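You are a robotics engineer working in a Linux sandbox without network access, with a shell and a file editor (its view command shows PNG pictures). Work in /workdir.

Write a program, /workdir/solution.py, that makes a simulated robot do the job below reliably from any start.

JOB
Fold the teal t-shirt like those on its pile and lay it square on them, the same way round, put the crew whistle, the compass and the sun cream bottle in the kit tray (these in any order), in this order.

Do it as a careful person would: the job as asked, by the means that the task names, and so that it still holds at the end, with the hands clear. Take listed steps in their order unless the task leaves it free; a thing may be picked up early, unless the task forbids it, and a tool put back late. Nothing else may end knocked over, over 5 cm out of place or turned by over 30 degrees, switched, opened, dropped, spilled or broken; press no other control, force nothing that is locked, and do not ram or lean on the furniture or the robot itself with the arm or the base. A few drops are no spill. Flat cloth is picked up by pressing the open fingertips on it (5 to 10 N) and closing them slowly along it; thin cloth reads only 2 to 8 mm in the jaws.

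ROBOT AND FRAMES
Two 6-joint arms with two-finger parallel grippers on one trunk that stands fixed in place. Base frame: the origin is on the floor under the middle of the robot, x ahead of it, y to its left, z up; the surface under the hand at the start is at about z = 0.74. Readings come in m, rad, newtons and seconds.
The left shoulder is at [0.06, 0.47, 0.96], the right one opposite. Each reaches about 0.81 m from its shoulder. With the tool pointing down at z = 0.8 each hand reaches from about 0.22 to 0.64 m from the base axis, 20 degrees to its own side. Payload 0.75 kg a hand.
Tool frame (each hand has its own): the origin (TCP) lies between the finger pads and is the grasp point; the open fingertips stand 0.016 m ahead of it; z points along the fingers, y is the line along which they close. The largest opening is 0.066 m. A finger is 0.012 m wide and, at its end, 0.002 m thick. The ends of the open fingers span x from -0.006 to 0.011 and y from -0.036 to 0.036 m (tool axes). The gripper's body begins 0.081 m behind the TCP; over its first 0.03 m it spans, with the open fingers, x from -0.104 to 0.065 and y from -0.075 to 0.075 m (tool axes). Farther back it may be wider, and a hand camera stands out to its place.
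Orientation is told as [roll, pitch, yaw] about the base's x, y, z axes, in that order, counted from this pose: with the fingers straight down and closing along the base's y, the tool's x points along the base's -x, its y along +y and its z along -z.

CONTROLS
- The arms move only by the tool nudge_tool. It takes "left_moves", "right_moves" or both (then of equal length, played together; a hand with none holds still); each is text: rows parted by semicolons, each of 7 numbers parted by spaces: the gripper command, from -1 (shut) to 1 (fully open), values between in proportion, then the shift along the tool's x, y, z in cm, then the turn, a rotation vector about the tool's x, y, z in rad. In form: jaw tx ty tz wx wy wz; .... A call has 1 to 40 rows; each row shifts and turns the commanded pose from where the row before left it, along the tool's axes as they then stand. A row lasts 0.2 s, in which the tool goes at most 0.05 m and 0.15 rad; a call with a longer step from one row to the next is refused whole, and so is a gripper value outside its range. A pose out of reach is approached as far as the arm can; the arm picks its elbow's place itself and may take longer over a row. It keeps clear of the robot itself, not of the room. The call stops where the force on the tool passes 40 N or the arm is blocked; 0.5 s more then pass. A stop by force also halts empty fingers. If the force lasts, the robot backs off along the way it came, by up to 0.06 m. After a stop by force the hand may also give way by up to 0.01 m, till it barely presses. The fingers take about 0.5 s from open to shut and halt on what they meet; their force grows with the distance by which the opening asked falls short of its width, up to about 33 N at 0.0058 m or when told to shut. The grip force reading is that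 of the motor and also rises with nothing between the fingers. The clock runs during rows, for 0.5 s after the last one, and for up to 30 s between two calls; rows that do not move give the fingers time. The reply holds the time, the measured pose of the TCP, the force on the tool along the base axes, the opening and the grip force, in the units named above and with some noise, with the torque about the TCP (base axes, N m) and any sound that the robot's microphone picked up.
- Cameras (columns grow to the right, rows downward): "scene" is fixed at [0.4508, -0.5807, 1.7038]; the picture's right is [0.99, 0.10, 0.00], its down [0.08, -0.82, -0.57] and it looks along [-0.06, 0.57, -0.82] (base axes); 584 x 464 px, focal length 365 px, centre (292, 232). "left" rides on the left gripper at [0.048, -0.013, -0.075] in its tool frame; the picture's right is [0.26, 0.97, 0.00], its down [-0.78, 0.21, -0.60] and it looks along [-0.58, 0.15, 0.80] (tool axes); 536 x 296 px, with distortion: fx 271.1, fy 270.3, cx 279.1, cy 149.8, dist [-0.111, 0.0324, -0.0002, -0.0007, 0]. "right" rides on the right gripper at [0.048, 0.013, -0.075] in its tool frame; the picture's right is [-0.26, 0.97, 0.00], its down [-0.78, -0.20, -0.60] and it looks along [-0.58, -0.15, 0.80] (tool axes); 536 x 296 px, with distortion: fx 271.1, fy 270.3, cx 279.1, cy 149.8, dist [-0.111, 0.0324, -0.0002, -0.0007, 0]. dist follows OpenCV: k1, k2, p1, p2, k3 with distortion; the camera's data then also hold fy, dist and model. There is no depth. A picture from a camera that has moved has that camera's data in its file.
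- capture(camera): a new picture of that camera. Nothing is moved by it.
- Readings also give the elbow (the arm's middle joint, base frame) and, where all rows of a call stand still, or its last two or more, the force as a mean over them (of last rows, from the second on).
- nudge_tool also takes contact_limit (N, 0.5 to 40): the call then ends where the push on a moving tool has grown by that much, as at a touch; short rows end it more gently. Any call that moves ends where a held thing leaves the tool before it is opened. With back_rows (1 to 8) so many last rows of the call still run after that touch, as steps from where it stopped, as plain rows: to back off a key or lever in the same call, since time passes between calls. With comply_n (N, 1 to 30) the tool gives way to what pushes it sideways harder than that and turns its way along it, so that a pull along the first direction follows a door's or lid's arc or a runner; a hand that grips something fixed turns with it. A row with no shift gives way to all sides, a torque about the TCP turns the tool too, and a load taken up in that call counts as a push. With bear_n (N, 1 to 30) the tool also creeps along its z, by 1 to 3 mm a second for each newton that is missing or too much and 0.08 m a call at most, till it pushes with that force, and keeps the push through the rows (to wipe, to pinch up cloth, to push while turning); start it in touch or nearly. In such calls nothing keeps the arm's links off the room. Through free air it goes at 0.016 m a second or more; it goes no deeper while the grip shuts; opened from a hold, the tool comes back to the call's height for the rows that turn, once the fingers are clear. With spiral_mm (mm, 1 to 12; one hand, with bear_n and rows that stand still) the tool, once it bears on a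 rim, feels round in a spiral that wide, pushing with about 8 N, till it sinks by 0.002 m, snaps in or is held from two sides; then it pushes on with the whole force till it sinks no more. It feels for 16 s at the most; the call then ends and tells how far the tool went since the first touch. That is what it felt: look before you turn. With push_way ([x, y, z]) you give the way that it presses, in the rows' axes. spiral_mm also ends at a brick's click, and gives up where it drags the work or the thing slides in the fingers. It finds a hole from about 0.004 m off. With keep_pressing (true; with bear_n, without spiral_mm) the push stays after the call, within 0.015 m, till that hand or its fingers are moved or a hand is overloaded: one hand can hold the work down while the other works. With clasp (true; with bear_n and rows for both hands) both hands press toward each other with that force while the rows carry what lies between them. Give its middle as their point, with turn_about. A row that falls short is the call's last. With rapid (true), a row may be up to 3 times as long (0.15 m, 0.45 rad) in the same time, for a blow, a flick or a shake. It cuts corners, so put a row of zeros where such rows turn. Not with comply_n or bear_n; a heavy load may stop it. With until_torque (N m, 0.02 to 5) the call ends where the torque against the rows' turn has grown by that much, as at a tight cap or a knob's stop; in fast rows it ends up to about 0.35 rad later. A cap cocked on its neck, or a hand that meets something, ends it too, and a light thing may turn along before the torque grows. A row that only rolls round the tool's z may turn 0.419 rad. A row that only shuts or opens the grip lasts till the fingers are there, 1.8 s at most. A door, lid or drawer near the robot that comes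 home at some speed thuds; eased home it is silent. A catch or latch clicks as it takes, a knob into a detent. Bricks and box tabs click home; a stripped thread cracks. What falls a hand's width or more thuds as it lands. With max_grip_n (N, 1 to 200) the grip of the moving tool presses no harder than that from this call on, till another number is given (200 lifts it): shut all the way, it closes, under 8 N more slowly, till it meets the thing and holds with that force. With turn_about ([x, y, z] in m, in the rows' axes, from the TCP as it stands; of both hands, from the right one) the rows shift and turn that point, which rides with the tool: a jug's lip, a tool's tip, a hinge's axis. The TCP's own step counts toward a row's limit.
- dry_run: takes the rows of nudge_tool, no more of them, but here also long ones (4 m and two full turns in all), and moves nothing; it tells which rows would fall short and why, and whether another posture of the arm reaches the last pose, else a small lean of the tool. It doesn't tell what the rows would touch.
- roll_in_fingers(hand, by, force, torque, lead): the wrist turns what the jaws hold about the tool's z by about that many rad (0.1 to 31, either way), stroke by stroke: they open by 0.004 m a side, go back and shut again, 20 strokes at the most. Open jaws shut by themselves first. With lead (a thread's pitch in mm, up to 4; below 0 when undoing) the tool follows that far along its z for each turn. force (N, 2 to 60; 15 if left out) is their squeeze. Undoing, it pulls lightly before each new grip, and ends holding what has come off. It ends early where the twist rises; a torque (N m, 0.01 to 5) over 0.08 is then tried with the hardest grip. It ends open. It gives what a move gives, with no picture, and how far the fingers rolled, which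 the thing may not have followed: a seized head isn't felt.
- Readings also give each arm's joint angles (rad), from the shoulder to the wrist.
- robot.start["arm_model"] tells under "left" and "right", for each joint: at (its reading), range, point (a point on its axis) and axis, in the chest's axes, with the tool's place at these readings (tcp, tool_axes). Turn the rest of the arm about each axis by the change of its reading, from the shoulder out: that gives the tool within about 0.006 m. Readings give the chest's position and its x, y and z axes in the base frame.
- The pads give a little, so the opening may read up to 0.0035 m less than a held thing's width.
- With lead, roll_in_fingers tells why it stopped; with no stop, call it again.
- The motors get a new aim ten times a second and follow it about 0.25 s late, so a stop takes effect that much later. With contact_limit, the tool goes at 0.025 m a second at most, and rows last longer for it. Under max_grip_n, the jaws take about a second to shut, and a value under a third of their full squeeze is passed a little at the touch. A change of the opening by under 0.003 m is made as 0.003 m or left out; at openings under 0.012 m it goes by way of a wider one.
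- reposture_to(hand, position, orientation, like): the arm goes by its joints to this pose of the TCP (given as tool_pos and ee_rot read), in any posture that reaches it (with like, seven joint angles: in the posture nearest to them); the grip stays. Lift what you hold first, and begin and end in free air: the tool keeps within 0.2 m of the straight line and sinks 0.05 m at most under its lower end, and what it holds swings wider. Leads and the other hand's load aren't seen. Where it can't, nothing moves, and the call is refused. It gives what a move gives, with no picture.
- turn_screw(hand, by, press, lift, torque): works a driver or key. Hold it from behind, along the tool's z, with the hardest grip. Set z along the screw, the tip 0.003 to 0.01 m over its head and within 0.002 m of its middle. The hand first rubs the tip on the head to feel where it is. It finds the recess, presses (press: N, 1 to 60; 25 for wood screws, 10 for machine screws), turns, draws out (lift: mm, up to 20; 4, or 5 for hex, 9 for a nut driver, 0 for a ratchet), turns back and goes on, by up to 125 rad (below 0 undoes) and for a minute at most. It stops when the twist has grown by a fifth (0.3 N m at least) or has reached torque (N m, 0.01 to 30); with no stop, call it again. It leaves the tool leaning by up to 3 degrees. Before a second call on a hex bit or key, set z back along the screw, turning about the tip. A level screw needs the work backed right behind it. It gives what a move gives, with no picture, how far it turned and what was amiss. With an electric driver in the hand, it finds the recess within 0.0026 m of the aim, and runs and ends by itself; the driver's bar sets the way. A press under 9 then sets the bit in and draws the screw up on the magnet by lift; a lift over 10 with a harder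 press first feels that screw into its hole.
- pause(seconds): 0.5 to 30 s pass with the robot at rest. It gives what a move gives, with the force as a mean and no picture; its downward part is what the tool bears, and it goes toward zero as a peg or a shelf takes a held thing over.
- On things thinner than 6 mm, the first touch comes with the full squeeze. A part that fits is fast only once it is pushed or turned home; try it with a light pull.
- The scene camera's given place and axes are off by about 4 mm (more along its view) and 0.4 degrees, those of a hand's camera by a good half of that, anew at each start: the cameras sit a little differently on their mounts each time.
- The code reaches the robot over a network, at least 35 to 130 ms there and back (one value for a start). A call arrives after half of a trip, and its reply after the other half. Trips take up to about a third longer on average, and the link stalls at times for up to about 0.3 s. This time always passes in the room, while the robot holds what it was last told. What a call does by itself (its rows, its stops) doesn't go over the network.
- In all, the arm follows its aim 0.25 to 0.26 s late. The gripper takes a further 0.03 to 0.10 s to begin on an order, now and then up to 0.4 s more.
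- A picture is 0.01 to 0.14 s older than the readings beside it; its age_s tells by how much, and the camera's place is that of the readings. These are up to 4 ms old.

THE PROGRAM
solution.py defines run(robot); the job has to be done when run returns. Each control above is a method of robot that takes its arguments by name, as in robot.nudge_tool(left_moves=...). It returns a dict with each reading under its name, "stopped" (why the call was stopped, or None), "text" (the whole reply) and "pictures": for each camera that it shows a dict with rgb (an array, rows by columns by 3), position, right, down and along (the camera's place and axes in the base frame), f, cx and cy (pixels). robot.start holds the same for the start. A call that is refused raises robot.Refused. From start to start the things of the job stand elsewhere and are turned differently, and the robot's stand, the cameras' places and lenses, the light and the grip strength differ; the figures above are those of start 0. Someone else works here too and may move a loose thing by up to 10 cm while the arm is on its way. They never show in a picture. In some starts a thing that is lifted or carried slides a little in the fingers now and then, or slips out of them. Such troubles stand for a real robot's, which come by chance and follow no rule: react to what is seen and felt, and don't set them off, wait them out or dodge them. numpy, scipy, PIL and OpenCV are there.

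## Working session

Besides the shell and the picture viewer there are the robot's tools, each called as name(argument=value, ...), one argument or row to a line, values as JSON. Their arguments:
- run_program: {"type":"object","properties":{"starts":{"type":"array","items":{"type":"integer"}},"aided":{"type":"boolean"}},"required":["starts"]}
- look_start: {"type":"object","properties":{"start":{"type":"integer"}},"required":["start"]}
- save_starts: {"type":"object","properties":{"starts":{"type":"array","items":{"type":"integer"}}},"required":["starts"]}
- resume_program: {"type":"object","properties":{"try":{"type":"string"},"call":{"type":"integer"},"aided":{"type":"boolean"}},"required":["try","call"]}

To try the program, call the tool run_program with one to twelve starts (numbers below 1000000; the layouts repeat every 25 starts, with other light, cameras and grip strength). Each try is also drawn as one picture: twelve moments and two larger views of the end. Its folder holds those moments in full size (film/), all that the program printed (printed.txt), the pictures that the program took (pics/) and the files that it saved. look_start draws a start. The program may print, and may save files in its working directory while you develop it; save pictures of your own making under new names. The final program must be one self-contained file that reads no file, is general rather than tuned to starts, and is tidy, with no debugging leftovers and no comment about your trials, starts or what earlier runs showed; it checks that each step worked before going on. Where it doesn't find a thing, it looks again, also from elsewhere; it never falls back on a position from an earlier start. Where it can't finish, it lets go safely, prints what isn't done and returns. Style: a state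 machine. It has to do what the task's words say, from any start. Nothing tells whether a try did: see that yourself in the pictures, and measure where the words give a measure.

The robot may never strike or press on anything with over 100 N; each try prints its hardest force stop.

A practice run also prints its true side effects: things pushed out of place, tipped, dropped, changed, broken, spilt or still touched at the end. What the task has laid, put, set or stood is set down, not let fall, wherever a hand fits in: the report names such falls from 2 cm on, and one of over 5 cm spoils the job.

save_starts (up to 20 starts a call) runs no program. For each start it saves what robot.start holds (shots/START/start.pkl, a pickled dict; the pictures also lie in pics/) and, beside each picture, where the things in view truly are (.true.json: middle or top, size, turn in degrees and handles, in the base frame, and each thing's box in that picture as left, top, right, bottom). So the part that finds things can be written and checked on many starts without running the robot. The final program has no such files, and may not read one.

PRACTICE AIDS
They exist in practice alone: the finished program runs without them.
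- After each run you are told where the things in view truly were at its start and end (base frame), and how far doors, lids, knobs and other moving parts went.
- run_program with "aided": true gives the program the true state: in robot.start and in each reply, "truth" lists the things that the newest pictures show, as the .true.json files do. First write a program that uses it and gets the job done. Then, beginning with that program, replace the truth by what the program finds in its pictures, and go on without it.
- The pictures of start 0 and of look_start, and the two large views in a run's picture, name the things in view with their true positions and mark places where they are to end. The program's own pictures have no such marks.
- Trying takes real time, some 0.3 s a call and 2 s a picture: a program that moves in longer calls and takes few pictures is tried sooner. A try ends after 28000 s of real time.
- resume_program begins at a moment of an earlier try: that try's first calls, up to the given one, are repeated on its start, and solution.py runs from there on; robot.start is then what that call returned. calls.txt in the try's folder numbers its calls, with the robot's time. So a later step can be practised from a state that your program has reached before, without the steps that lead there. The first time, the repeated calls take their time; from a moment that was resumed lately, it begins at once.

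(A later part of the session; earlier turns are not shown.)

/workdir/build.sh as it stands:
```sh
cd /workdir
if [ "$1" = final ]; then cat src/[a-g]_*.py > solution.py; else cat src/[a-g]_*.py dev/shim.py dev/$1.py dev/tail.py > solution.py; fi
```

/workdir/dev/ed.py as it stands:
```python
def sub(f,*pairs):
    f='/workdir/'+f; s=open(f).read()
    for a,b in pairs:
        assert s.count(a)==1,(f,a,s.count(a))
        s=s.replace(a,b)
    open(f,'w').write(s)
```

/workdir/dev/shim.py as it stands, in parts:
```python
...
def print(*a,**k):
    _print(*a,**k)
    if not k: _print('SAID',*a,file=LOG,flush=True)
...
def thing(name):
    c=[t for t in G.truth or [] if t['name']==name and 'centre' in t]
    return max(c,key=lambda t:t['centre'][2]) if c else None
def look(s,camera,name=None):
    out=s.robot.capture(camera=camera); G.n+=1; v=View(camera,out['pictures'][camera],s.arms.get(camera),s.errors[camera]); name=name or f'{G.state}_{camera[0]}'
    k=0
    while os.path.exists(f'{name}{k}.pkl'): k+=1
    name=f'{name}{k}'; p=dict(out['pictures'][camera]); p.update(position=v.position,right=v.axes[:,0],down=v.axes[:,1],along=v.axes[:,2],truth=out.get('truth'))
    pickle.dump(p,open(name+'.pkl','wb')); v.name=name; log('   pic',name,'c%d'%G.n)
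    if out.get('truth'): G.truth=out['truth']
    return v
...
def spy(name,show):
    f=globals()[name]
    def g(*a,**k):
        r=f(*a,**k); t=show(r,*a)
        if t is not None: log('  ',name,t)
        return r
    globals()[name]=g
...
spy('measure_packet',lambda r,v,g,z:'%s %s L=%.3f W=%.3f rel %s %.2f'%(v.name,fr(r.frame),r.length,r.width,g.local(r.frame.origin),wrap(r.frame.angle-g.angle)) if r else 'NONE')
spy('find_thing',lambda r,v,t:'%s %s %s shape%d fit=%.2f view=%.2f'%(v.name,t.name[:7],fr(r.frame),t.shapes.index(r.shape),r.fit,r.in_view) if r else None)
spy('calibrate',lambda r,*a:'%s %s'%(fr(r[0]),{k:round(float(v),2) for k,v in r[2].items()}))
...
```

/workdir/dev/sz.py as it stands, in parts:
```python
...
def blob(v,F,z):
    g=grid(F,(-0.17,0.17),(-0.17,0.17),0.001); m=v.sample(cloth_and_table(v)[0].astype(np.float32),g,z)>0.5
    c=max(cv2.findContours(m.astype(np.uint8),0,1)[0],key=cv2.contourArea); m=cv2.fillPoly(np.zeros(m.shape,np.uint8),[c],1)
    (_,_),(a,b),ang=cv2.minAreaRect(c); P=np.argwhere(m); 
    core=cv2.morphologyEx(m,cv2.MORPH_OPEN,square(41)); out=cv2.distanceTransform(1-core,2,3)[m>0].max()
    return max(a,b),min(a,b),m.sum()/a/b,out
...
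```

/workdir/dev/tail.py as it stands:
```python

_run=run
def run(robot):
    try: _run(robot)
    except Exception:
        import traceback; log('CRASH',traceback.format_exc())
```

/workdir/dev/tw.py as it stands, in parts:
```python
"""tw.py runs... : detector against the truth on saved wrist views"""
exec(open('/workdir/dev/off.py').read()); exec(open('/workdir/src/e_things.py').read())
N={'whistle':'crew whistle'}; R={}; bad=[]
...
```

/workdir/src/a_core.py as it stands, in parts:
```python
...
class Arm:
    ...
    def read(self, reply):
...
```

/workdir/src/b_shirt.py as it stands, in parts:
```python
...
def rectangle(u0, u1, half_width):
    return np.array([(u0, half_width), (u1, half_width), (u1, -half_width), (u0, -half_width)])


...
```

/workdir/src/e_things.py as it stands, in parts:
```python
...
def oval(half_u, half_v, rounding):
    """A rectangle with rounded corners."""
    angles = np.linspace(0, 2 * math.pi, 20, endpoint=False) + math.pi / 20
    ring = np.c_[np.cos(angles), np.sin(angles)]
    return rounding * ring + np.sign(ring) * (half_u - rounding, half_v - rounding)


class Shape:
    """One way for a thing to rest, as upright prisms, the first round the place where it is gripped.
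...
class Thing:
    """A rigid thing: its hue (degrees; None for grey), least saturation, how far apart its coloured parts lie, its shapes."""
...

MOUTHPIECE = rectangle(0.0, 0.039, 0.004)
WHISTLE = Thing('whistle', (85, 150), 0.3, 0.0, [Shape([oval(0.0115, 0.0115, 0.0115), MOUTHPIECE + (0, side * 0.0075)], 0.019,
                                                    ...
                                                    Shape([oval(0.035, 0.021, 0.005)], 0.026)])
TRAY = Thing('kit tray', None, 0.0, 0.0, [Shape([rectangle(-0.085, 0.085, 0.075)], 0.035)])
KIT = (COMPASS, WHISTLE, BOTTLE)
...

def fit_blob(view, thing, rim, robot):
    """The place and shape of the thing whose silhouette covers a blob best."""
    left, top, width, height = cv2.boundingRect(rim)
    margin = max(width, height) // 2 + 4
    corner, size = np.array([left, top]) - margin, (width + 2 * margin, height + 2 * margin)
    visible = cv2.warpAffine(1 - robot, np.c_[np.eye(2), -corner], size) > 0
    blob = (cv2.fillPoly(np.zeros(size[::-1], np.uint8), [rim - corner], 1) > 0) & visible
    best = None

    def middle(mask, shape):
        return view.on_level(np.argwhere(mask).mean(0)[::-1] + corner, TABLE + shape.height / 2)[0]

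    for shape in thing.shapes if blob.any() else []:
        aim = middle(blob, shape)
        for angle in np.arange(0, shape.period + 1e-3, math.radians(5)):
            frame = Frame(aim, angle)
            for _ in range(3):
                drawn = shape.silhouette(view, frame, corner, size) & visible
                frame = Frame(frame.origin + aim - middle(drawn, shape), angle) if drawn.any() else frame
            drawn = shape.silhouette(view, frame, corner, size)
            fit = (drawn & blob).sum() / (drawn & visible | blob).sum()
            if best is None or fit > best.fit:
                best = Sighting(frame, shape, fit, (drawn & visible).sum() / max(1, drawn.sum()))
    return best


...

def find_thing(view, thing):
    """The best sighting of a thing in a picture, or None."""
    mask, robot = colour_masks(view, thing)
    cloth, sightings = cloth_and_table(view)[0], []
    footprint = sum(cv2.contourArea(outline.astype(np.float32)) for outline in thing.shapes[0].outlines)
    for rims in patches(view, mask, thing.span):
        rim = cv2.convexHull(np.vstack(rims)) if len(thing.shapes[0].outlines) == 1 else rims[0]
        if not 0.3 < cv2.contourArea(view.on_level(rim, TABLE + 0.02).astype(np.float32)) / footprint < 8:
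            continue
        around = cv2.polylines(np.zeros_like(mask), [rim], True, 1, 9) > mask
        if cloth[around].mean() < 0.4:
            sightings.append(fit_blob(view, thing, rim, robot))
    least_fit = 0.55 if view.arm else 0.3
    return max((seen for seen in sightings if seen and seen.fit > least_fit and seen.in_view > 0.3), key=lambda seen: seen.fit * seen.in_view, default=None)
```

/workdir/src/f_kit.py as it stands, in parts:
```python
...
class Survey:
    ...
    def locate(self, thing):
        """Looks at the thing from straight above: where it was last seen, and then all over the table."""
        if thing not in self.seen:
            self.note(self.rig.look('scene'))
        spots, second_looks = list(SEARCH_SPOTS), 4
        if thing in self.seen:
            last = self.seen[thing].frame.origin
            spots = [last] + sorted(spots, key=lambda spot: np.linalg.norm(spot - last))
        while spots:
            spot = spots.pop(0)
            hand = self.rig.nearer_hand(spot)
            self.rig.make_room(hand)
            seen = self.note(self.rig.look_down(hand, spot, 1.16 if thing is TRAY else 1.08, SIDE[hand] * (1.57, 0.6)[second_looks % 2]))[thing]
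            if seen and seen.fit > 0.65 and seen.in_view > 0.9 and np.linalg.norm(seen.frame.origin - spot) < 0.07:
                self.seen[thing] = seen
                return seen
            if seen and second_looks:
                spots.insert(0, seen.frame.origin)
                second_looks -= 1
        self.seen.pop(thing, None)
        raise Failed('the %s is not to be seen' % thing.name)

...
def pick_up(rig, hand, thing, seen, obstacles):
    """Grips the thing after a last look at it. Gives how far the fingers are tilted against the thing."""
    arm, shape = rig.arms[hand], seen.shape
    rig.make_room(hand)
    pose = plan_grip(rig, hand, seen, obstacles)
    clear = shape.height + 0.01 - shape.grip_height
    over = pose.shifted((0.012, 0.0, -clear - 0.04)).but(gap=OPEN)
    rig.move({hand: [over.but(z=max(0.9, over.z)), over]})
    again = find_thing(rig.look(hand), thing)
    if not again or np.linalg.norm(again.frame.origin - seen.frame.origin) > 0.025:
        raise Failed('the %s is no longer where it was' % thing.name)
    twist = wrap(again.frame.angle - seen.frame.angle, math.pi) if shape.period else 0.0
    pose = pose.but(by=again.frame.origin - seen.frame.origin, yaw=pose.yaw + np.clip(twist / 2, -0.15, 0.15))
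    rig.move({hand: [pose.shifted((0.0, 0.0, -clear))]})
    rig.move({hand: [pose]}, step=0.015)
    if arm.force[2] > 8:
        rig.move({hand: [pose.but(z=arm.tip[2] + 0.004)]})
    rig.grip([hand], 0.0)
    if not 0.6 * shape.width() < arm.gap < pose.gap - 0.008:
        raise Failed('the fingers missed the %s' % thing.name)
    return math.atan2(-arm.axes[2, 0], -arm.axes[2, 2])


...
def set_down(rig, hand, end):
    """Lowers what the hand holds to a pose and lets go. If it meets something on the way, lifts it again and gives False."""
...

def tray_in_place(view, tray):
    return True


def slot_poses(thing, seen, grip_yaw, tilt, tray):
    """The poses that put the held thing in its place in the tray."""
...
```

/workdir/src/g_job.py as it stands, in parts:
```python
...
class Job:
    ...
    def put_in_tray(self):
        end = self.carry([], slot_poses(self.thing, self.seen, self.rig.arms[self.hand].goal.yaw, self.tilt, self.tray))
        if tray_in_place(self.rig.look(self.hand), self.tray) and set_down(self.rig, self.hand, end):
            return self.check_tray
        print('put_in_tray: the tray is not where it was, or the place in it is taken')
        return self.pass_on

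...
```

View /workdir/dev/t.png

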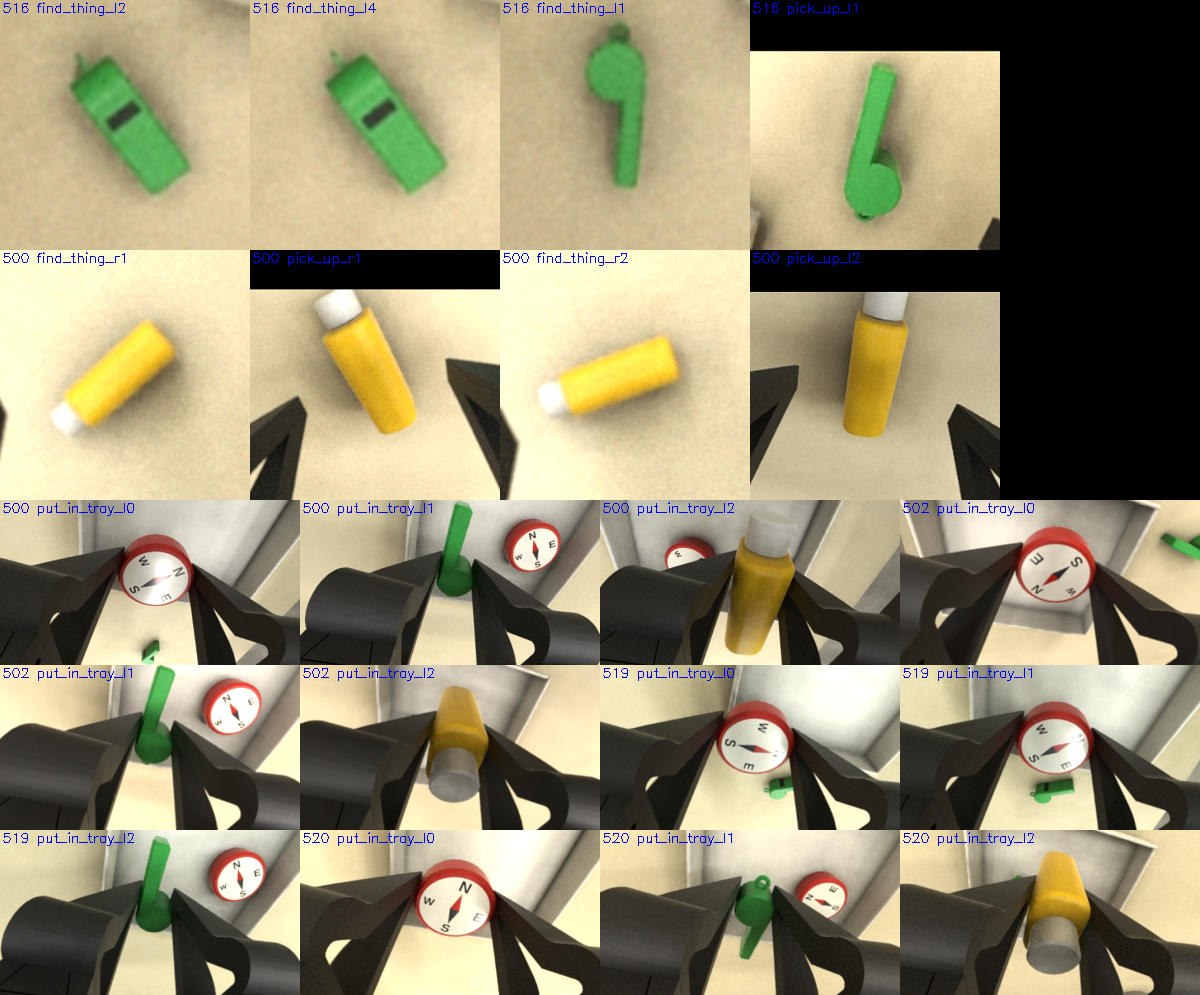

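```bash
cd /workdir; python - <<'E'
import sys; sys.path.insert(0,'dev')
from ed import sub
s=open('src/e_things.py').read()
a=s.index("MOUTHPIECE ="); b=s.index("TRAY = Thing(")
s=s[:a]+'''BARREL, MOUTHPIECE = oval(0.0115, 0.0115, 0.0115), rectangle(0.0, 0.039, 0.004)
WHISTLE = Thing('whistle', (85, 150), 0.3, 0.0,
                [Shape([BARREL, MOUTHPIECE + (0, 0.0075)], 0.019, period=2 * math.pi),
                 Shape([BARREL, MOUTHPIECE - (0, 0.0075)], 0.019, period=2 * math.pi),
                 Shape([rectangle(-0.025, 0.025, 0.0095)], 0.016)])
COMPASS = Thing('compass', (-20, 21), 0.24, 0.052, [Shape([oval(0.024, 0.024, 0.024)], 0.018, period=0.0, slack=math.pi)])
BOTTLE = Thing('sun cream bottle', (33, 58), 0.55, 0.052,
               [Shape([oval(0.021, 0.014, 0.011)], 0.068, cap=0.018, grip_height=0.035, slack=math.pi),
                Shape([oval(0.035, 0.021, 0.005)], 0.026),
                Shape([oval(0.035, 0.014, 0.005)], 0.038, grip_height=0.01)])
'''+s[b:]
open('src/e_things.py','w').write(s)
sub('src/e_things.py',
 ('''def fit_blob(view, thing, rim, robot):
    """The place and shape of the thing whose silhouette covers a blob best."""''','''def fit_blob(view, shapes, rim, robot):
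    """The place and the one of these shapes whose silhouette covers a blob best."""'''),
 ("for shape in thing.shapes if blob.any() else []:","for shape in shapes if blob.any() else []:"),
 ('''def find_thing(view, thing):
    """The best sighting of a thing in a picture, or None."""''','''def find_thing(view, thing, shapes=None):
    """The best sighting of a thing in a picture, in any of its shapes or in one of these, or None."""'''),
 ("fit_blob(view, thing, rim, robot))","fit_blob(view, shapes or thing.shapes, rim, robot))"))
sub('src/f_kit.py',
 ("""def tray_in_place(view, tray):
    return True


""",""),
 ("again = find_thing(rig.look(hand), thing)","again = find_thing(rig.look(hand), thing, [other for other in thing.shapes if other.height == shape.height])"),
 ("if seen and seen.fit > 0.65 and seen.in_view > 0.9 and np.linalg.norm(seen.frame.origin - spot) < 0.07:",
  "plain = seen and (seen.fit > 0.65 and seen.in_view > 0.9 or not second_looks)\n            if plain and np.linalg.norm(seen.frame.origin - spot) < 0.07:"))
sub('src/g_job.py',
 ("if tray_in_place(self.rig.look(self.hand), self.tray) and set_down(self.rig, self.hand, end):","if set_down(self.rig, self.hand, end):"),
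 ("print('put_in_tray: the tray is not where it was, or the place in it is taken')","print('put_in_tray: the %s met something on its way down' % self.thing.name)"))
sub('dev/shim.py',("spy('find_thing',lambda r,v,t:","spy('find_thing',lambda r,v,t,*a:"))
E
cat dev/tw.py; python dev/tw.py 039 find_thing,pick_up,check_tray | tail -30; python dev/q.py 039;  python dev/gr.py 039; python dev/sz.py 039 | tail -1;  N=258 python dev/show.py 039 500,501,502,503,504,510,513,515,516,517,519,520 4 check_stack_r0:p:0.15:0.79
```

```text
"""tw.py runs... : detector against the truth on saved wrist views"""
exec(open('/workdir/dev/off.py').read()); exec(open('/workdir/src/e_things.py').read())
N={'whistle':'crew whistle'}; R={}; bad=[]
for d in sorted(sum((glob.glob(f'/workdir/runs/{r}_start*') for r in sys.argv[1].split(',')),[])):
    run,st=os.path.basename(d).split('_start'); done=[]
    for f in sorted(sum((glob.glob(f'{d}/{p}*.pkl') for p in sys.argv[2].split(',')),[]),key=os.path.getmtime):
        name=os.path.basename(f)[:-4]; v=load(run,st,name); sc='_s' in name[-4:]; v.arm=None if sc else True
        T={t['name']:t for t in v.truth or [] if 'centre' in t}
        key=np.r_[v.position,v.axes[:,0]*0.1,sum(np.array(t['centre']) for t in T.values() if 'shirt' not in t['name'])+np.zeros(3)]
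        if any(np.abs(key-k).max()<0.004 for k in done): continue
        done.append(key)
        for th in KIT+(TRAY,):
            n=N.get(th.name,th.name); t=T.get(n); s=find_thing(v,th); kind=(n[:7],'scene' if sc else name[:4])
            vis=False
            if t:
                p=v.project(np.array(t['centre'])); m=5 if sc else 60 if th is TRAY else 30; vis=m<p[0]<v.rgb.shape[1]-m and m<p[1]<(v.rgb.shape[0] if sc else 215)-m
            if not s:
                if vis: R.setdefault(kind,[]).append(None); bad.append(f'{run}/{st}:{name}:{n[:6]}:miss')
                continue
            if not t: bad.append(f'{run}/{st}:{name}:{n[:6]}:ghost{s.fit:.2f}/{s.in_view:.2f}'); continue
            o=np.vstack(s.shape.outlines); e=np.linalg.norm(s.frame.at(*(o.min(0)+o.max(0))/2)-t['centre'][:2])
            a=abs(math.degrees(wrap(s.frame.angle-math.radians(t['yaw']+90*(th is TRAY)),math.pi))) if s.shape.period else 0
            if vis: R.setdefault(kind,[]).append((e*1000,a,s.fit,s.in_view))
            if (vis and not sc and (e>0.012 or a>20 or s.fit<0.65)) or e>0.05 or (th is BOTTLE and (s.shape is th.shapes[1])!=(t['centre'][2]<0.77) and not sc): bad.append(f'{run}/{st}:{name}:{n[:6]}:e{e*1000:.0f}a{a:.0f}f{s.fit:.2f}v{s.in_view:.2f}s{th.shapes.index(s.shape)}')
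for k,v in sorted(R.items()):
    g=np.array([x for x in v if x] or [[0]*4]); print(k,sum(map(bool,v)),'/',len(v),'median',np.median(g,0).round(2),'max',g.max(0)[:2].round(),'fit min',g[:,2].min().round(2))
print(len(bad),' '.join(bad[:int(os.environ.get('M',40))]))
('compass', 'chec') 62 / 63 median [6.12 0.   0.9  1.  ] max [20.  0.] fit min 0.79
('compass', 'find') 30 / 30 median [5.11 0.   0.96 1.  ] max [19.  0.] fit min 0.91
('compass', 'pick') 15 / 16 median [5.4  0.   0.97 0.99] max [17.  0.] fit min 0.94
('crew wh', 'chec') 53 / 57 median [5.9  2.   0.84 1.  ] max [17. 14.] fit min 0.59
('crew wh', 'find') 32 / 34 median [7.02 2.   0.85 1.  ] max [21.  7.] fit min 0.69
('crew wh', 'pick') 17 / 17 median [7.17 3.   0.85 1.  ] max [21. 14.] fit min 0.72
('kit tra', 'chec') 69 / 69 median [6.26 1.   0.97 1.  ] max [18.  8.] fit min 0.73
('kit tra', 'find') 9 / 9 median [ 6.18 85.    0.84  0.87] max [ 8. 90.] fit min 0.75
('sun cre', 'chec') 11 / 11 median [6.29 5.   0.89 1.  ] max [21. 90.] fit min 0.84
('sun cre', 'find') 26 / 28 median [6.09 2.   0.96 1.  ] max [18. 89.] fit min 0.9
('sun cre', 'pick') 26 / 26 median [5.03 2.   0.84 1.  ] max [18. 89.] fit min 0.8
56 039/500:find_thing_r1:sun cr:e15a15f0.95v1.00s2 039/500:pick_up_r1:sun cr:e14a15f0.88v1.00s2 039/500:find_thing_r2:sun cr:e11a1f0.96v1.00s2 039/500:pick_up_l2:sun cr:e13a1f0.92v0.99s2 039/500:check_tray_l5:sun cr:e12a55f0.92v1.00s2 039/501:check_tray_l0:compas:e20a0f0.93v1.00s0 039/501:check_tray_l0:kit tr:e18a3f0.97v1.00s0 039/501:find_thing_l0:compas:e19a0f0.98v1.00s0 039/501:find_thing_l0:crew w:miss 039/501:pick_up_l0:compas:e17a0f0.94v0.99s0 039/501:check_tray_l1:compas:e18a0f0.97v1.00s0 039/501:check_tray_l1:kit tr:e18a3f0.97v1.00s0 039/501:find_thing_l1:crew w:e21a4f0.86v1.00s0 039/501:pick_up_l1:crew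 w:e21a1f0.86v0.98s0 039/501:check_tray_l2:compas:e17a0f0.96v1.00s0 039/501:check_tray_l2:crew w:e17a0f0.81v1.00s0 039/501:check_tray_l2:kit tr:e17a3f0.97v1.00s0 039/501:pick_up_r0:sun cr:e12a7f0.82v1.00s0 039/501:check_tray_l3:compas:e17a0f0.95v1.00s0 039/501:check_tray_l3:crew w:e17a0f0.82v1.00s0 039/501:check_tray_l3:kit tr:e17a3f0.97v1.00s0 039/501:find_thing_r1:sun cr:e18a1f0.93v1.00s2 039/501:pick_up_r1:sun cr:e18a4f0.93v1.00s2 039/501:check_tray_l4:compas:e17a0f0.98v1.00s0 039/501:check_tray_l4:crew w:e17a0f0.79v1.00s0 039/501:check_tray_l4:kit tr:e18a3f0.97v1.00s0 039/501:find_thing_r2:sun cr:e18a0f0.93v1.00s2 039/501:pick_up_l2:sun cr:e16a0f0.94v1.00s2 039/501:check_tray_l5:compas:e16a0f0.95v1.00s0 039/501:check_tray_l5:crew w:e16a0f0.82v1.00s0 039/501:check_tray_l5:sun cr:e21a31f0.86v1.00s2 039/501:check_tray_l5:kit tr:e17a3f0.97v1.00s0 039/502:check_tray_l0:crew w:miss 039/502:check_tray_l1:crew w:e7a14f0.59v0.39s0 039/503:check_tray_l4:sun cr:e6a89f0.95v1.00s1 039/504:find_thing_l0:crew w:miss 039/504:find_thing_l4:sun cr:e5a89f0.95v1.00s1 039/504:pick_up_l3:sun cr:e5a89f0.93v1.00s1 039/504:check_tray_l5:sun cr:e11a90f0.93v1.00s1 039/510:find_thing_l0:kit tr:e4a88f0.75v0.73s0
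500 l pile+0.24 hem_v -0 +2 +5 hem_u 175 | pre 43 375 +0.08 | top+0.00 neck 101 -1 hem 61 3 C -105 -92 96 -84 88 88 -115 89 z0.823 slab 0 -1
501 l pile-0.02 hem_v +0 -1 +2 hem_u 192 | pre 21 352 -0.04 | top-0.02 neck 95 -2 hem 87 0 C -100 -85 81 -86 88 93 -107 86 z0.824 slab 0 0
502 l pile-0.24 hem_v -11 -10 -6 hem_u 176 | pre -97 396 +0.07 | top-0.00 neck 98 1 hem 61 -5 C -106 -90 86 -98 86 89 -114 93 z0.826 slab 0 0
503 l pile+0.03 hem_v -6 -5 -6 hem_u 180 | pre 20 368 +0.11 | top-0.00 neck 102 -7 hem 66 -12 C -108 -86 98 -91 92 68 -110 75 z0.825 slab 0 0
504 l pile+0.03 hem_v +8 +0 +7 hem_u 172 | pre 1 339 +0.13 | top-0.03 neck 98 0 hem 61 8 C -106 -86 89 -64 92 94 -113 100 z0.824 slab 0 -4
510 l pile+0.30 hem_v -6 -5 +0 hem_u 182 | pre 130 331 +0.08 | top-0.05 neck 105 -2 hem 71 0 C -105 -81 96 -86 83 97 -105 99 z0.821 slab 1 -1
513 l pile+0.16 hem_v +0 +2 +14 hem_u 176 | pre 27 331 +0.15 | top-0.04 neck 104 -5 hem 61 11 C -108 -87 93 -92 87 95 -114 94 z0.822 slab 0 -4
515 l pile+0.10 hem_v +19 +9 +13 hem_u 176 | pre 34 354 -0.08 | top-0.03 neck 102 -1 hem 65 14 C -103 -84 87 -97 90 93 -114 96 z0.822 slab 0 -4
516 l pile+0.26 hem_v -4 -0 +3 hem_u 177 | pre 19 382 +0.01 | top+0.01 neck 101 -5 hem 61 -3 C -99 -100 85 -105 88 75 -114 87 z0.825 slab 0 0
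517 l pile-0.05 hem_v +2 +4 +7 hem_u 173 | pre -28 346 +0.14 | top-0.06 neck 104 -7 hem 58 3 C -103 -83 96 -85 100 90 -107 97 z0.822 slab 0 0
519 l pile-0.28 hem_v -9 -7 -8 hem_u 180 | pre -151 410 +0.02 | top-0.04 neck 100 -7 hem 75 -14 C -101 -86 85 -97 87 89 -98 88 z0.828 slab 0 0
520 r pile-0.05 hem_v +13 +11 +10 hem_u 173 | pre -82 390 -0.27 | top-0.10 neck 105 -13 hem 57 3 C -107 -80 96 -92 96 77 -110 96 z0.825 slab -1 0
mean [   1.    0.    3.   -3.  101.   -4. -104.  -87.   91.  -90.   90.   87. -110.   92.  824.]
std  [ 9.  6.  7.  3.  3.  4.  3.  5.  6. 10.  5.  9.  5.  7.  2.]
500 L,W +228 +190 y 0.04 pre mid -12 +0 cen -15 -4 -0.01 grip +6 -49 | post mid -13 -5 cen -17 -8 +0.04
501 L,W +218 +186 y 0.05 pre mid -2 -6 cen -4 -6 -0.01 grip +3 -44 | post mid -5 -5 cen -8 -8 +0.00
502 L,W +227 +189 y 0.08 pre mid -12 +4 cen -15 +1 -0.01 grip -4 -43 | post mid -13 +1 cen -18 +0 -0.01
503 L,W +224 +176 y 0.06 pre mid -18 +3 cen -20 +0 +0.03 grip +4 -43 | post mid -12 -7 cen -18 -7 +0.00
504 L,W +228 +188 y 0.06 pre mid -13 +1 cen -17 +0 +0.01 grip +0 -46 | post mid -10 +5 cen -16 +0 +0.04
510 L,W +228 +191 y 0.04 pre mid -8 +3 cen -10 -3 +0.01 grip +6 -51 | post mid +0 +2 cen -1 -5 +0.01
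513 L,W +232 +194 y 0.05 pre mid -16 -4 cen -19 -2 +0.04 grip +1 -52 | post mid -12 -4 cen -16 -3 +0.02
515 L,W +228 +198 y 0.04 pre mid -8 +3 cen -11 +3 -0.01 grip +0 -49 | post mid -3 +0 cen -6 +2 +0.02
516 L,W +228 +192 y 0.03 pre mid -14 +7 cen -15 +8 -0.02 grip +1 -51 | post mid -4 -4 cen -8 +0 -0.00
517 L,W +229 +185 y 0.07 pre mid -15 +3 cen -22 -1 +0.00 grip +1 -44 | post mid -12 +2 cen -21 -2 -0.02
519 L,W +221 +191 y 0.10 pre mid -20 -6 cen -18 -5 -0.02 grip +2 -45 | post mid -10 +1 cen -11 -4 -0.00
520 L,W +228 +182 y -0.08 pre mid -12 +4 cen -18 +1 -0.05 grip -1 -40 | post mid -7 +2 cen -14 +2 -0.04
[223.75 190.13   0.9    9.79 224.89 199.32   0.9    9.87 215.79 178.08   0.92   9.07] [5.36 6.15 0.01 1.18 4.69 5.85 0.01 0.98 0.84 0.97 0.   0.48]
```

View /workdir/dev/t.png

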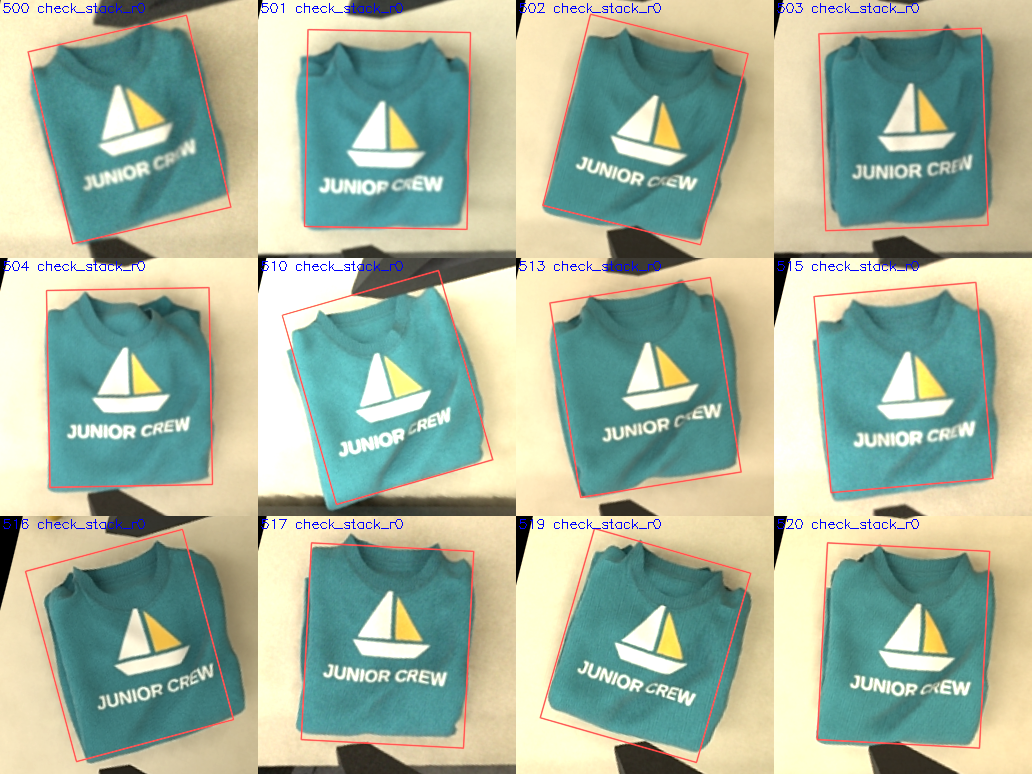

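```bash
cd /workdir && cat build.sh && wc -l src/*.py && cat src/a_core.py
```

```text
cd /workdir
if [ "$1" = final ]; then cat src/[a-g]_*.py > solution.py; else cat src/[a-g]_*.py dev/shim.py dev/$1.py dev/tail.py > solution.py; fi
  411 src/a_core.py
  171 src/b_shirt.py
  201 src/c_cloth.py
  157 src/d_transfer.py
  146 src/e_things.py
  162 src/f_kit.py
  161 src/g_job.py
 1409 total
"""Folds the teal t-shirt onto its pile, then packs the compass, the whistle and the sun cream in the kit tray.

The shirt lies face down with its collar away from the robot. Its outline first serves to calibrate the cameras and
the arms. Its sides are then folded in and its shoulders brought over to the hem, and the packet is swung round on
the table and drawn onto the pile. The small things are found by colour and silhouette; one that the tray's hand
cannot reach is passed on by way of the middle of the table.
"""
import math
from collections import Counter

import cv2
import numpy as np
from scipy.spatial.transform import Rotation

TABLE = 0.74
FINGERTIP = 0.016                      # fingertips ahead of the TCP
OPEN = 0.066
HANDS = ('left', 'right')
SIDE = {'left': 1, 'right': -1}
DOWN = np.diag([-1.0, 1.0, -1.0])      # the tool's axes with the fingers straight down


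class Failed(Exception):
    """A step cannot be done."""


# ---------------------------------------------------------------- geometry

def turn(vector):
    return cv2.Rodrigues(np.asarray(vector, float))[0]


def turn_of(matrix):
    return Rotation.from_matrix(matrix).as_rotvec()


def heading(angle):
    return np.array([math.cos(angle), math.sin(angle)])


def wrap(angle, period=2 * math.pi):
    return (angle + period / 2) % period - period / 2


def unit(vectors):
    return vectors / (np.linalg.norm(vectors, axis=-1, keepdims=True) + 1e-12)


def tool_axes(yaw, lean):
    return turn([lean[1], -lean[0], 0.0]) @ turn([0.0, 0.0, yaw]) @ DOWN


class Frame:
    """A frame on the table: u runs along its heading, v to the left of that."""

    def __init__(self, origin, angle):
        self.origin, self.angle = np.array(origin, float), float(angle)
        self.u, self.v = heading(angle), heading(angle + math.pi / 2)

    def at(self, u, v):
        return self.origin + u * self.u + v * self.v

    def world(self, points):
        return self.origin + np.asarray(points) @ np.array([self.u, self.v])

    def local(self, points):
        return (np.asarray(points)[..., :2] - self.origin) @ np.array([self.u, self.v]).T

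    def moved(self, u=0.0, v=0.0, angle=0.0):
        return Frame(self.at(u, v), self.angle + angle)


class Pose:
    """A hand's aim: the point between its fingertips, its yaw, where its fingers lean to (rad) and its gap."""

    def __init__(self, xy, z, yaw=0.0, lean=(0.0, 0.0), gap=0.0):
        self.xy, self.z, self.yaw, self.lean, self.gap = np.array(xy, float), z, yaw, np.array(lean, float), gap

    @property
    def point(self):
        return np.r_[self.xy, self.z]

    @property
    def axes(self):
        return tool_axes(self.yaw, self.lean)

    def but(self, by=(0.0, 0.0), up=0.0, **changes):
        pose = Pose(**{**vars(self), **changes})
        pose.xy += by
        pose.z += up
        return pose

    def shifted(self, vector):
        """The pose shifted along the tool's own axes."""
        x, y, z = self.axes @ vector
        return self.but(by=(x, y), up=z)

    def toward(self, other, part):
        return Pose(**{name: mine + (vars(other)[name] - mine) * part for name, mine in vars(self).items()})


# ---------------------------------------------------------------- arms

class Arm:
    """One arm's kinematics. It turns poses into rows, allowing for the joints' offsets, friction and sag."""

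    JOINTS = [0, 1, 3, 4, 5, 6]

    def __init__(self, name, start):
        model, chest = start['arm_model'][name], np.array(start['chest position'])
        self.name, self.side = name, SIDE[name]
        self.home_angles = np.array(model['at'])[self.JOINTS]
        self.pivots = np.array(model['point'])[self.JOINTS] + chest
        self.joint_axes = unit(np.array(model['axis'])[self.JOINTS])
        self.home_tcp = np.array(model['tcp']) + chest
        self.home_axes = Rotation.from_matrix(np.array(model['tool_axes']).T).as_matrix()
        self.shoulder = self.pivots[1]
        self.offsets = np.zeros(6)     # true joint angles less their readings
        self.play = np.zeros(6)        # which way each joint last moved, -1 to 1
        self.read(start)
        self.goal = Pose(self.tip[:2], self.tip[2], gap=self.gap if self.gap > 0.012 else 0.0)
        self.stand()

    def read(self, reply):
        self.readings = np.array(reply[self.name + '_joint angles'])[self.JOINTS]
        self.force = np.array(reply.get(self.name + '_mean force', reply[self.name + '_force']))
        self.gap = reply[self.name + '_finger_gap']
        self.told_tcp = np.array(reply[self.name + '_tool_pos'])
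        self.told_axes = Rotation.from_euler('xyz', reply[self.name + '_ee_rot']).as_matrix() @ DOWN
        tcp, self.axes, _ = self.forward(self.readings + self.offsets)
        self.tip = tcp + FINGERTIP * self.axes[:, 2]

    def forward(self, angles):
        """The TCP, the tool's axes and the Jacobian."""
        rotation, shift, axes, pivots = np.eye(3), np.zeros(3), [], []
        for axis, pivot, angle in zip(self.joint_axes, self.pivots, angles - self.home_angles):
            axes.append(rotation @ axis)
            pivots.append(rotation @ pivot + shift)
            step = turn(axis * angle)
            shift, rotation = shift + rotation @ (pivot - step @ pivot), rotation @ step
        tcp, axes = rotation @ self.home_tcp + shift, np.array(axes)
        return tcp, rotation @ self.home_axes, np.vstack([np.cross(axes, tcp - np.array(pivots)).T, axes.T])

    def inverse(self, tcp, axes, angles):
        for _ in range(20):
            at, now, jacobian = self.forward(angles)
            error = np.r_[tcp - at, turn_of(axes @ now.T)]
            if np.abs(error).max() < 2e-5:
                break
            angles = angles + np.linalg.solve(jacobian.T @ jacobian + 1e-5 * np.eye(6), jacobian.T @ error)
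        return angles

    def radius(self, xy):
        return float(np.linalg.norm(xy[:2] - self.shoulder[:2]))

    def give(self, xy):
        """How far the hand yields for each newton that it presses down with."""
        return self.radius(xy) ** 2 / 360

    def margins(self, tip, axes):
        """The reach that the arm has to spare, and how far its wrist is from the straight posture where it would flip."""
        upper, fore, hand = 0.3059, 0.3, 0.2 + FINGERTIP
        wrist = tip - hand * axes[:, 2] - self.shoulder
        span = np.linalg.norm(wrist)
        rise = math.asin(wrist[2] / span)
        raised = math.acos(np.clip((upper ** 2 + span ** 2 - fore ** 2) / (2 * upper * span), -1, 1))
        bend = math.atan2(-axes[2, 2], axes[:2, 2] @ unit(wrist[:2])) + rise - math.asin(upper / fore * min(0.98, math.sin(raised)))
        return min(0.592 - span, 0.1 * (rise + raised - 0.21)), bend - 0.22

    def leaning(self, pose):
        """The pose with the fingers leant outward or inward as far as the arm needs."""
        outward = unit(pose.xy - self.shoulder[:2])

        def margins(tilt):
            return self.margins(pose.point, tool_axes(pose.yaw, pose.lean + outward * tilt))

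        which = int(margins(0.0)[0] >= 0)
        step, bad, good = (0.1, -0.1)[which], 0.0, 0.0
        while margins(good)[which] < 0 and abs(good) < 0.9:
            bad, good = good, good + step
        while abs(good - bad) > 1e-3:
            middle = (bad + good) / 2
            bad, good = (middle, good) if margins(middle)[which] < 0 else (bad, middle)
        return pose.but(lean=pose.lean + outward * good)

    def place(self, pose):
        """The TCP and the tool's axes for a pose."""
        axes = self.leaning(pose).axes
        return pose.point - FINGERTIP * axes[:, 2], axes

    def friction(self, xy):
        return np.array([0.0032, 0.011 + 0.018 * self.radius(xy), 0.0105, 0.0025, 0.0045, 0.004])

    def command_for(self, xy):
        sag = np.array([0.0, 0.048 * self.radius(xy), 0.008, 0.0, 0.0, 0.0])
        return self.forward(self.angles - self.offsets + self.friction(xy) * self.play - sag)[:2]

    def settle(self):
        """Takes the command to be the one under which the arm would rest where it is."""
        self.angles = self.readings + self.offsets
        self.command = self.command_for(self.tip)

    def stand(self):
        """Makes the present pose the goal, as after a stop."""
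        self.play[:] = 0
        self.settle()
        lean = unit(self.axes[:2, 2]) * math.acos(min(1.0, -self.axes[2, 2]))
        level = tool_axes(0.0, lean).T @ self.axes
        yaw = self.goal.yaw + wrap(-math.atan2(level[1, 0], level[0, 0]) - self.goal.yaw)
        self.goal = Pose(self.tip[:2], self.tip[2], yaw, lean, self.goal.gap)

    def steps_to(self, pose, step):
        places = [self.place(self.goal.toward(pose, part)) for part in np.linspace(0, 1, 7)]
        longest = max(max(np.linalg.norm(b[0] - a[0]) / step, np.linalg.norm(turn_of(a[1].T @ b[1])) / 0.13)
                      for a, b in zip(places, places[1:]))
        return max(1, math.ceil(6 * longest))

    def aim(self, pose):
        angles = self.inverse(*self.place(pose), self.angles)
        self.play = np.clip(self.play + (angles - self.angles) / (0.3 * self.friction(pose.xy)), -1, 1)
        self.angles, self.goal = angles, pose
        return self.command_for(pose.xy)

    def rows_needed(self, command):
        return max(1, math.ceil(max(np.linalg.norm(command[0] - self.command[0]) / 0.0495,
                                    np.linalg.norm(turn_of(self.command[1].T @ command[1])) / 0.149)))

    def rows(self, command, count):
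        tcp, axes = self.command
        shift, spin = (command[0] - tcp) / count, turn_of(axes.T @ command[1]) / count
        self.command = command
        jaw = np.clip(2 * self.goal.gap / OPEN - 1, -1, 1)
        return ['%.3f %.4f %.4f %.4f %.5f %.5f %.5f' % (jaw, *(100 * shift @ axes @ turn(spin * i)), *spin)
                for i in range(count)]


# ---------------------------------------------------------------- pictures

class View:
    """A picture and the place of its camera. A hand's camera is placed through the joint readings."""

    def __init__(self, camera, picture, arm, errors):
        self.camera, self.rgb, self.arm = camera, np.asarray(picture['rgb']), arm
        self.lens = np.array([[picture['f'], 0, picture['cx']],
                              [0, picture.get('fy', picture['f']), picture['cy']], [0, 0, 1.0]])
        self.distortion = np.array(picture.get('dist', np.zeros(5)), float)
        self.mount = np.array(picture['position'])
        self.mount_axes = np.array([picture['right'], picture['down'], picture['along']]).T
        if arm:
            self.readings = arm.readings
            self.mount = arm.told_axes.T @ (self.mount - arm.told_tcp)
            self.mount_axes = arm.told_axes.T @ self.mount_axes
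        self.position, self.axes = self.placed(errors)

    def placed(self, errors):
        """The camera's place and axes, given its mount's turn and shift and, on a hand, the joints' offsets."""
        position, axes = self.mount + errors[3:6], turn(errors[:3]) @ self.mount_axes
        if not self.arm:
            return position, axes
        tcp, tool, _ = self.arm.forward(self.readings + errors[6:])
        return tcp + tool @ position, tool @ axes

    def rays(self, pixels):
        """Directions in the camera's own axes."""
        pixels = np.asarray(pixels, float).reshape(-1, 1, 2) + 0.5
        flat = cv2.undistortPoints(pixels, self.lens, self.distortion).reshape(-1, 2)
        return np.c_[flat, np.ones(len(flat))]

    def on_level(self, pixels, z):
        return meet_level(self.position, self.rays(pixels) @ self.axes.T, z)

    def project(self, points):
        """Pixels; those of points far outside the field of view are put off the picture."""
        seen = (np.asarray(points, float) - self.position) @ self.axes
        depth = np.maximum(seen[..., 2], 1e-4)
        x, y = np.clip(seen[..., 0] / depth, -2, 2), np.clip(seen[..., 1] / depth, -2, 2)
        k1, k2, p1, p2, k3 = self.distortion
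        r2 = x * x + y * y
        gain = np.where(r2 < 2.5, 1 + r2 * (k1 + r2 * (k2 + r2 * k3)), 1.0)
        x, y = x * gain + 2 * p1 * x * y + p2 * (r2 + 2 * x * x), y * gain + p1 * (r2 + 2 * y * y) + 2 * p2 * x * y
        return np.stack([x, y], -1) * self.lens.diagonal()[:2] + self.lens[:2, 2] - 0.5

    def sample(self, image, xy, z):
        """The image's values at a grid of places on a level; 0 where they are out of view."""
        pixels = self.project(np.dstack([xy, np.full(xy.shape[:2], z)])).astype(np.float32)
        return cv2.remap(image, pixels[..., 0], pixels[..., 1], cv2.INTER_LINEAR)


def meet_level(position, rays, z):
    return position[:2] + rays[:, :2] * ((z - position[2]) / np.minimum(rays[:, 2], -1e-3))[:, None]


def grid(frame, u_range, v_range, cell):
    u, v = np.meshgrid(np.arange(*u_range, cell), np.arange(*v_range, cell), indexing='ij')
    return frame.world(np.dstack([u, v]))


def square(size):
    return np.ones((size, size), np.uint8)


# ---------------------------------------------------------------- the robot

class Rig:
    """Moves the hands through poses and takes pictures."""

    def __init__(self, robot):
        self.robot = robot
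        self.arms = {hand: Arm(hand, robot.start) for hand in HANDS}
        self.errors = {'scene': np.zeros(6), 'left': np.zeros(12), 'right': np.zeros(12)}
        self.reply = robot.start

    def take(self, reply):
        for arm in self.arms.values():
            arm.read(reply)
        self.reply = reply
        return reply

    def correct(self, errors):
        self.errors = errors
        for hand, arm in self.arms.items():
            arm.offsets = errors[hand][6:]
            arm.read(self.reply)
            arm.settle()
            arm.goal = arm.goal.but(xy=arm.tip[:2], z=arm.tip[2])

    def look(self, camera):
        picture = self.robot.capture(camera=camera)['pictures'][camera]
        return View(camera, picture, self.arms.get(camera), self.errors[camera])

    def move(self, paths, step=0.04, loaded=False, may_stop=False, **options):
        """Takes each hand through its list of poses, in time with the other. False if it stopped and may."""
        arms = [self.arms[hand] for hand in paths]
        rows = {hand: [] for hand in paths}
        for i in range(max(map(len, paths.values()))):
            legs = [(arm, arm.goal, path[min(i, len(path) - 1)]) for arm, path in zip(arms, paths.values())]
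            steps = max(arm.steps_to(end, step) for arm, _, end in legs)
            for j in range(1, steps + 1):
                commands = [arm.aim(begin.toward(end, j / steps)) for arm, begin, end in legs]
                count = max(arm.rows_needed(command) for arm, command in zip(arms, commands))
                for arm, command in zip(arms, commands):
                    rows[arm.name] += arm.rows(command, count)
        stopped = short = None
        for i in range(0, len(rows[arms[0].name]), 40):
            try:
                reply = self.take(self.robot.nudge_tool(**{hand + '_moves': '; '.join(rows[hand][i:i + 40]) for hand in paths}, **options))
                stopped, short = reply['stopped'], 'out of reach' in reply['text']
            except self.robot.Refused as refusal:
                stopped = str(refusal)
            if stopped or short:
                break
        for arm in arms:
            if stopped or short:
                arm.stand()
            elif not loaded:
                arm.settle()
        if stopped and not may_stop:
            raise Failed('a move was stopped: ' + stopped)
        return not (stopped or short)

    def grip(self, hands, gap):
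        """Opens or shuts the fingers, and waits till they are there."""
        for hand in hands:
            self.arms[hand].goal = self.arms[hand].goal.but(gap=gap)
        self.take(self.robot.nudge_tool(**{hand + '_moves': '%.3f 0 0 0 0 0 0' % min(1, 2 * gap / OPEN - 1) for hand in hands}))

    def clears_body(self, hand, pose):
        """Whether the controller would take the hand straight to the pose."""
        arm = self.arms[hand]
        tcp, axes = arm.forward(arm.inverse(*arm.place(pose), arm.angles) - arm.offsets)[:2]
        row = '%.3f %.3f %.3f %.3f %.4f %.4f %.4f' % (2 * pose.gap / OPEN - 1, *(100 * (tcp - arm.told_tcp) @ arm.told_axes),
                                                      *turn_of(arm.told_axes.T @ axes))
        return 'body' not in self.robot.dry_run(**{hand + '_moves': row})['text']

    def nearer_hand(self, xy):
        return min(HANDS, key=lambda hand: self.arms[hand].radius(xy))

    def look_down(self, hand, xy, z, yaw=None):
        """A picture of a place on the table from a hand's camera at about this height, between the open fingers."""
        arm = self.arms[hand]
        yaw = arm.side * math.pi / 2 if yaw is None else yaw
        camera, sight = np.array([0.048, -0.013 * arm.side, -0.075 - FINGERTIP]), (-0.44, 0.143 * arm.side, 1.0)
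        pose = Pose(xy, z - 0.1, yaw, -0.41 * heading(yaw) - 0.13 * arm.side * heading(yaw + math.pi / 2), OPEN)
        for _ in range(8):
            axes = arm.place(pose)[1]
            pose = pose.but(by=0.4 * (xy - meet_level(pose.point + axes @ camera, (axes @ sight)[None], TABLE)[0]))
        self.move({hand: [arm.goal.but(z=max(0.92, arm.goal.z)), pose]})
        return self.look(hand)

    def park(self, hands=HANDS):
        """Lifts the hands and takes them to their own sides."""
        paths = {}
        for hand in hands:
            goal, parked = self.arms[hand].goal, Pose((0.30, 0.5 * SIDE[hand]), 0.98, gap=0.036)
            if np.linalg.norm(goal.point - parked.point) > 0.01:
                paths[hand] = [goal.but(z=max(0.92, goal.z)), parked]
        if paths:
            self.move(paths)

    def make_room(self, hand):
        """Parks the other hand if it is near the middle of the table."""
        self.park([other for other in HANDS if other != hand and self.arms[other].goal.xy[1] * SIDE[other] < 0.3])

    def let_go_safely(self):
        """Lowers whatever a hand holds till it touches, opens the hand and lifts it."""
        for hand, arm in self.arms.items():
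            arm.stand()
            if arm.goal.gap == 0 and arm.gap > 0.001 and arm.tip[2] > TABLE + 0.025:
                self.move({hand: [arm.goal.but(z=TABLE + 0.008)]}, may_stop=True, contact_limit=8)
            self.grip([hand], min(OPEN, max(0.036, arm.gap + 0.012)))
            self.move({hand: [arm.goal.but(z=max(0.92, arm.goal.z))]}, may_stop=True)
```

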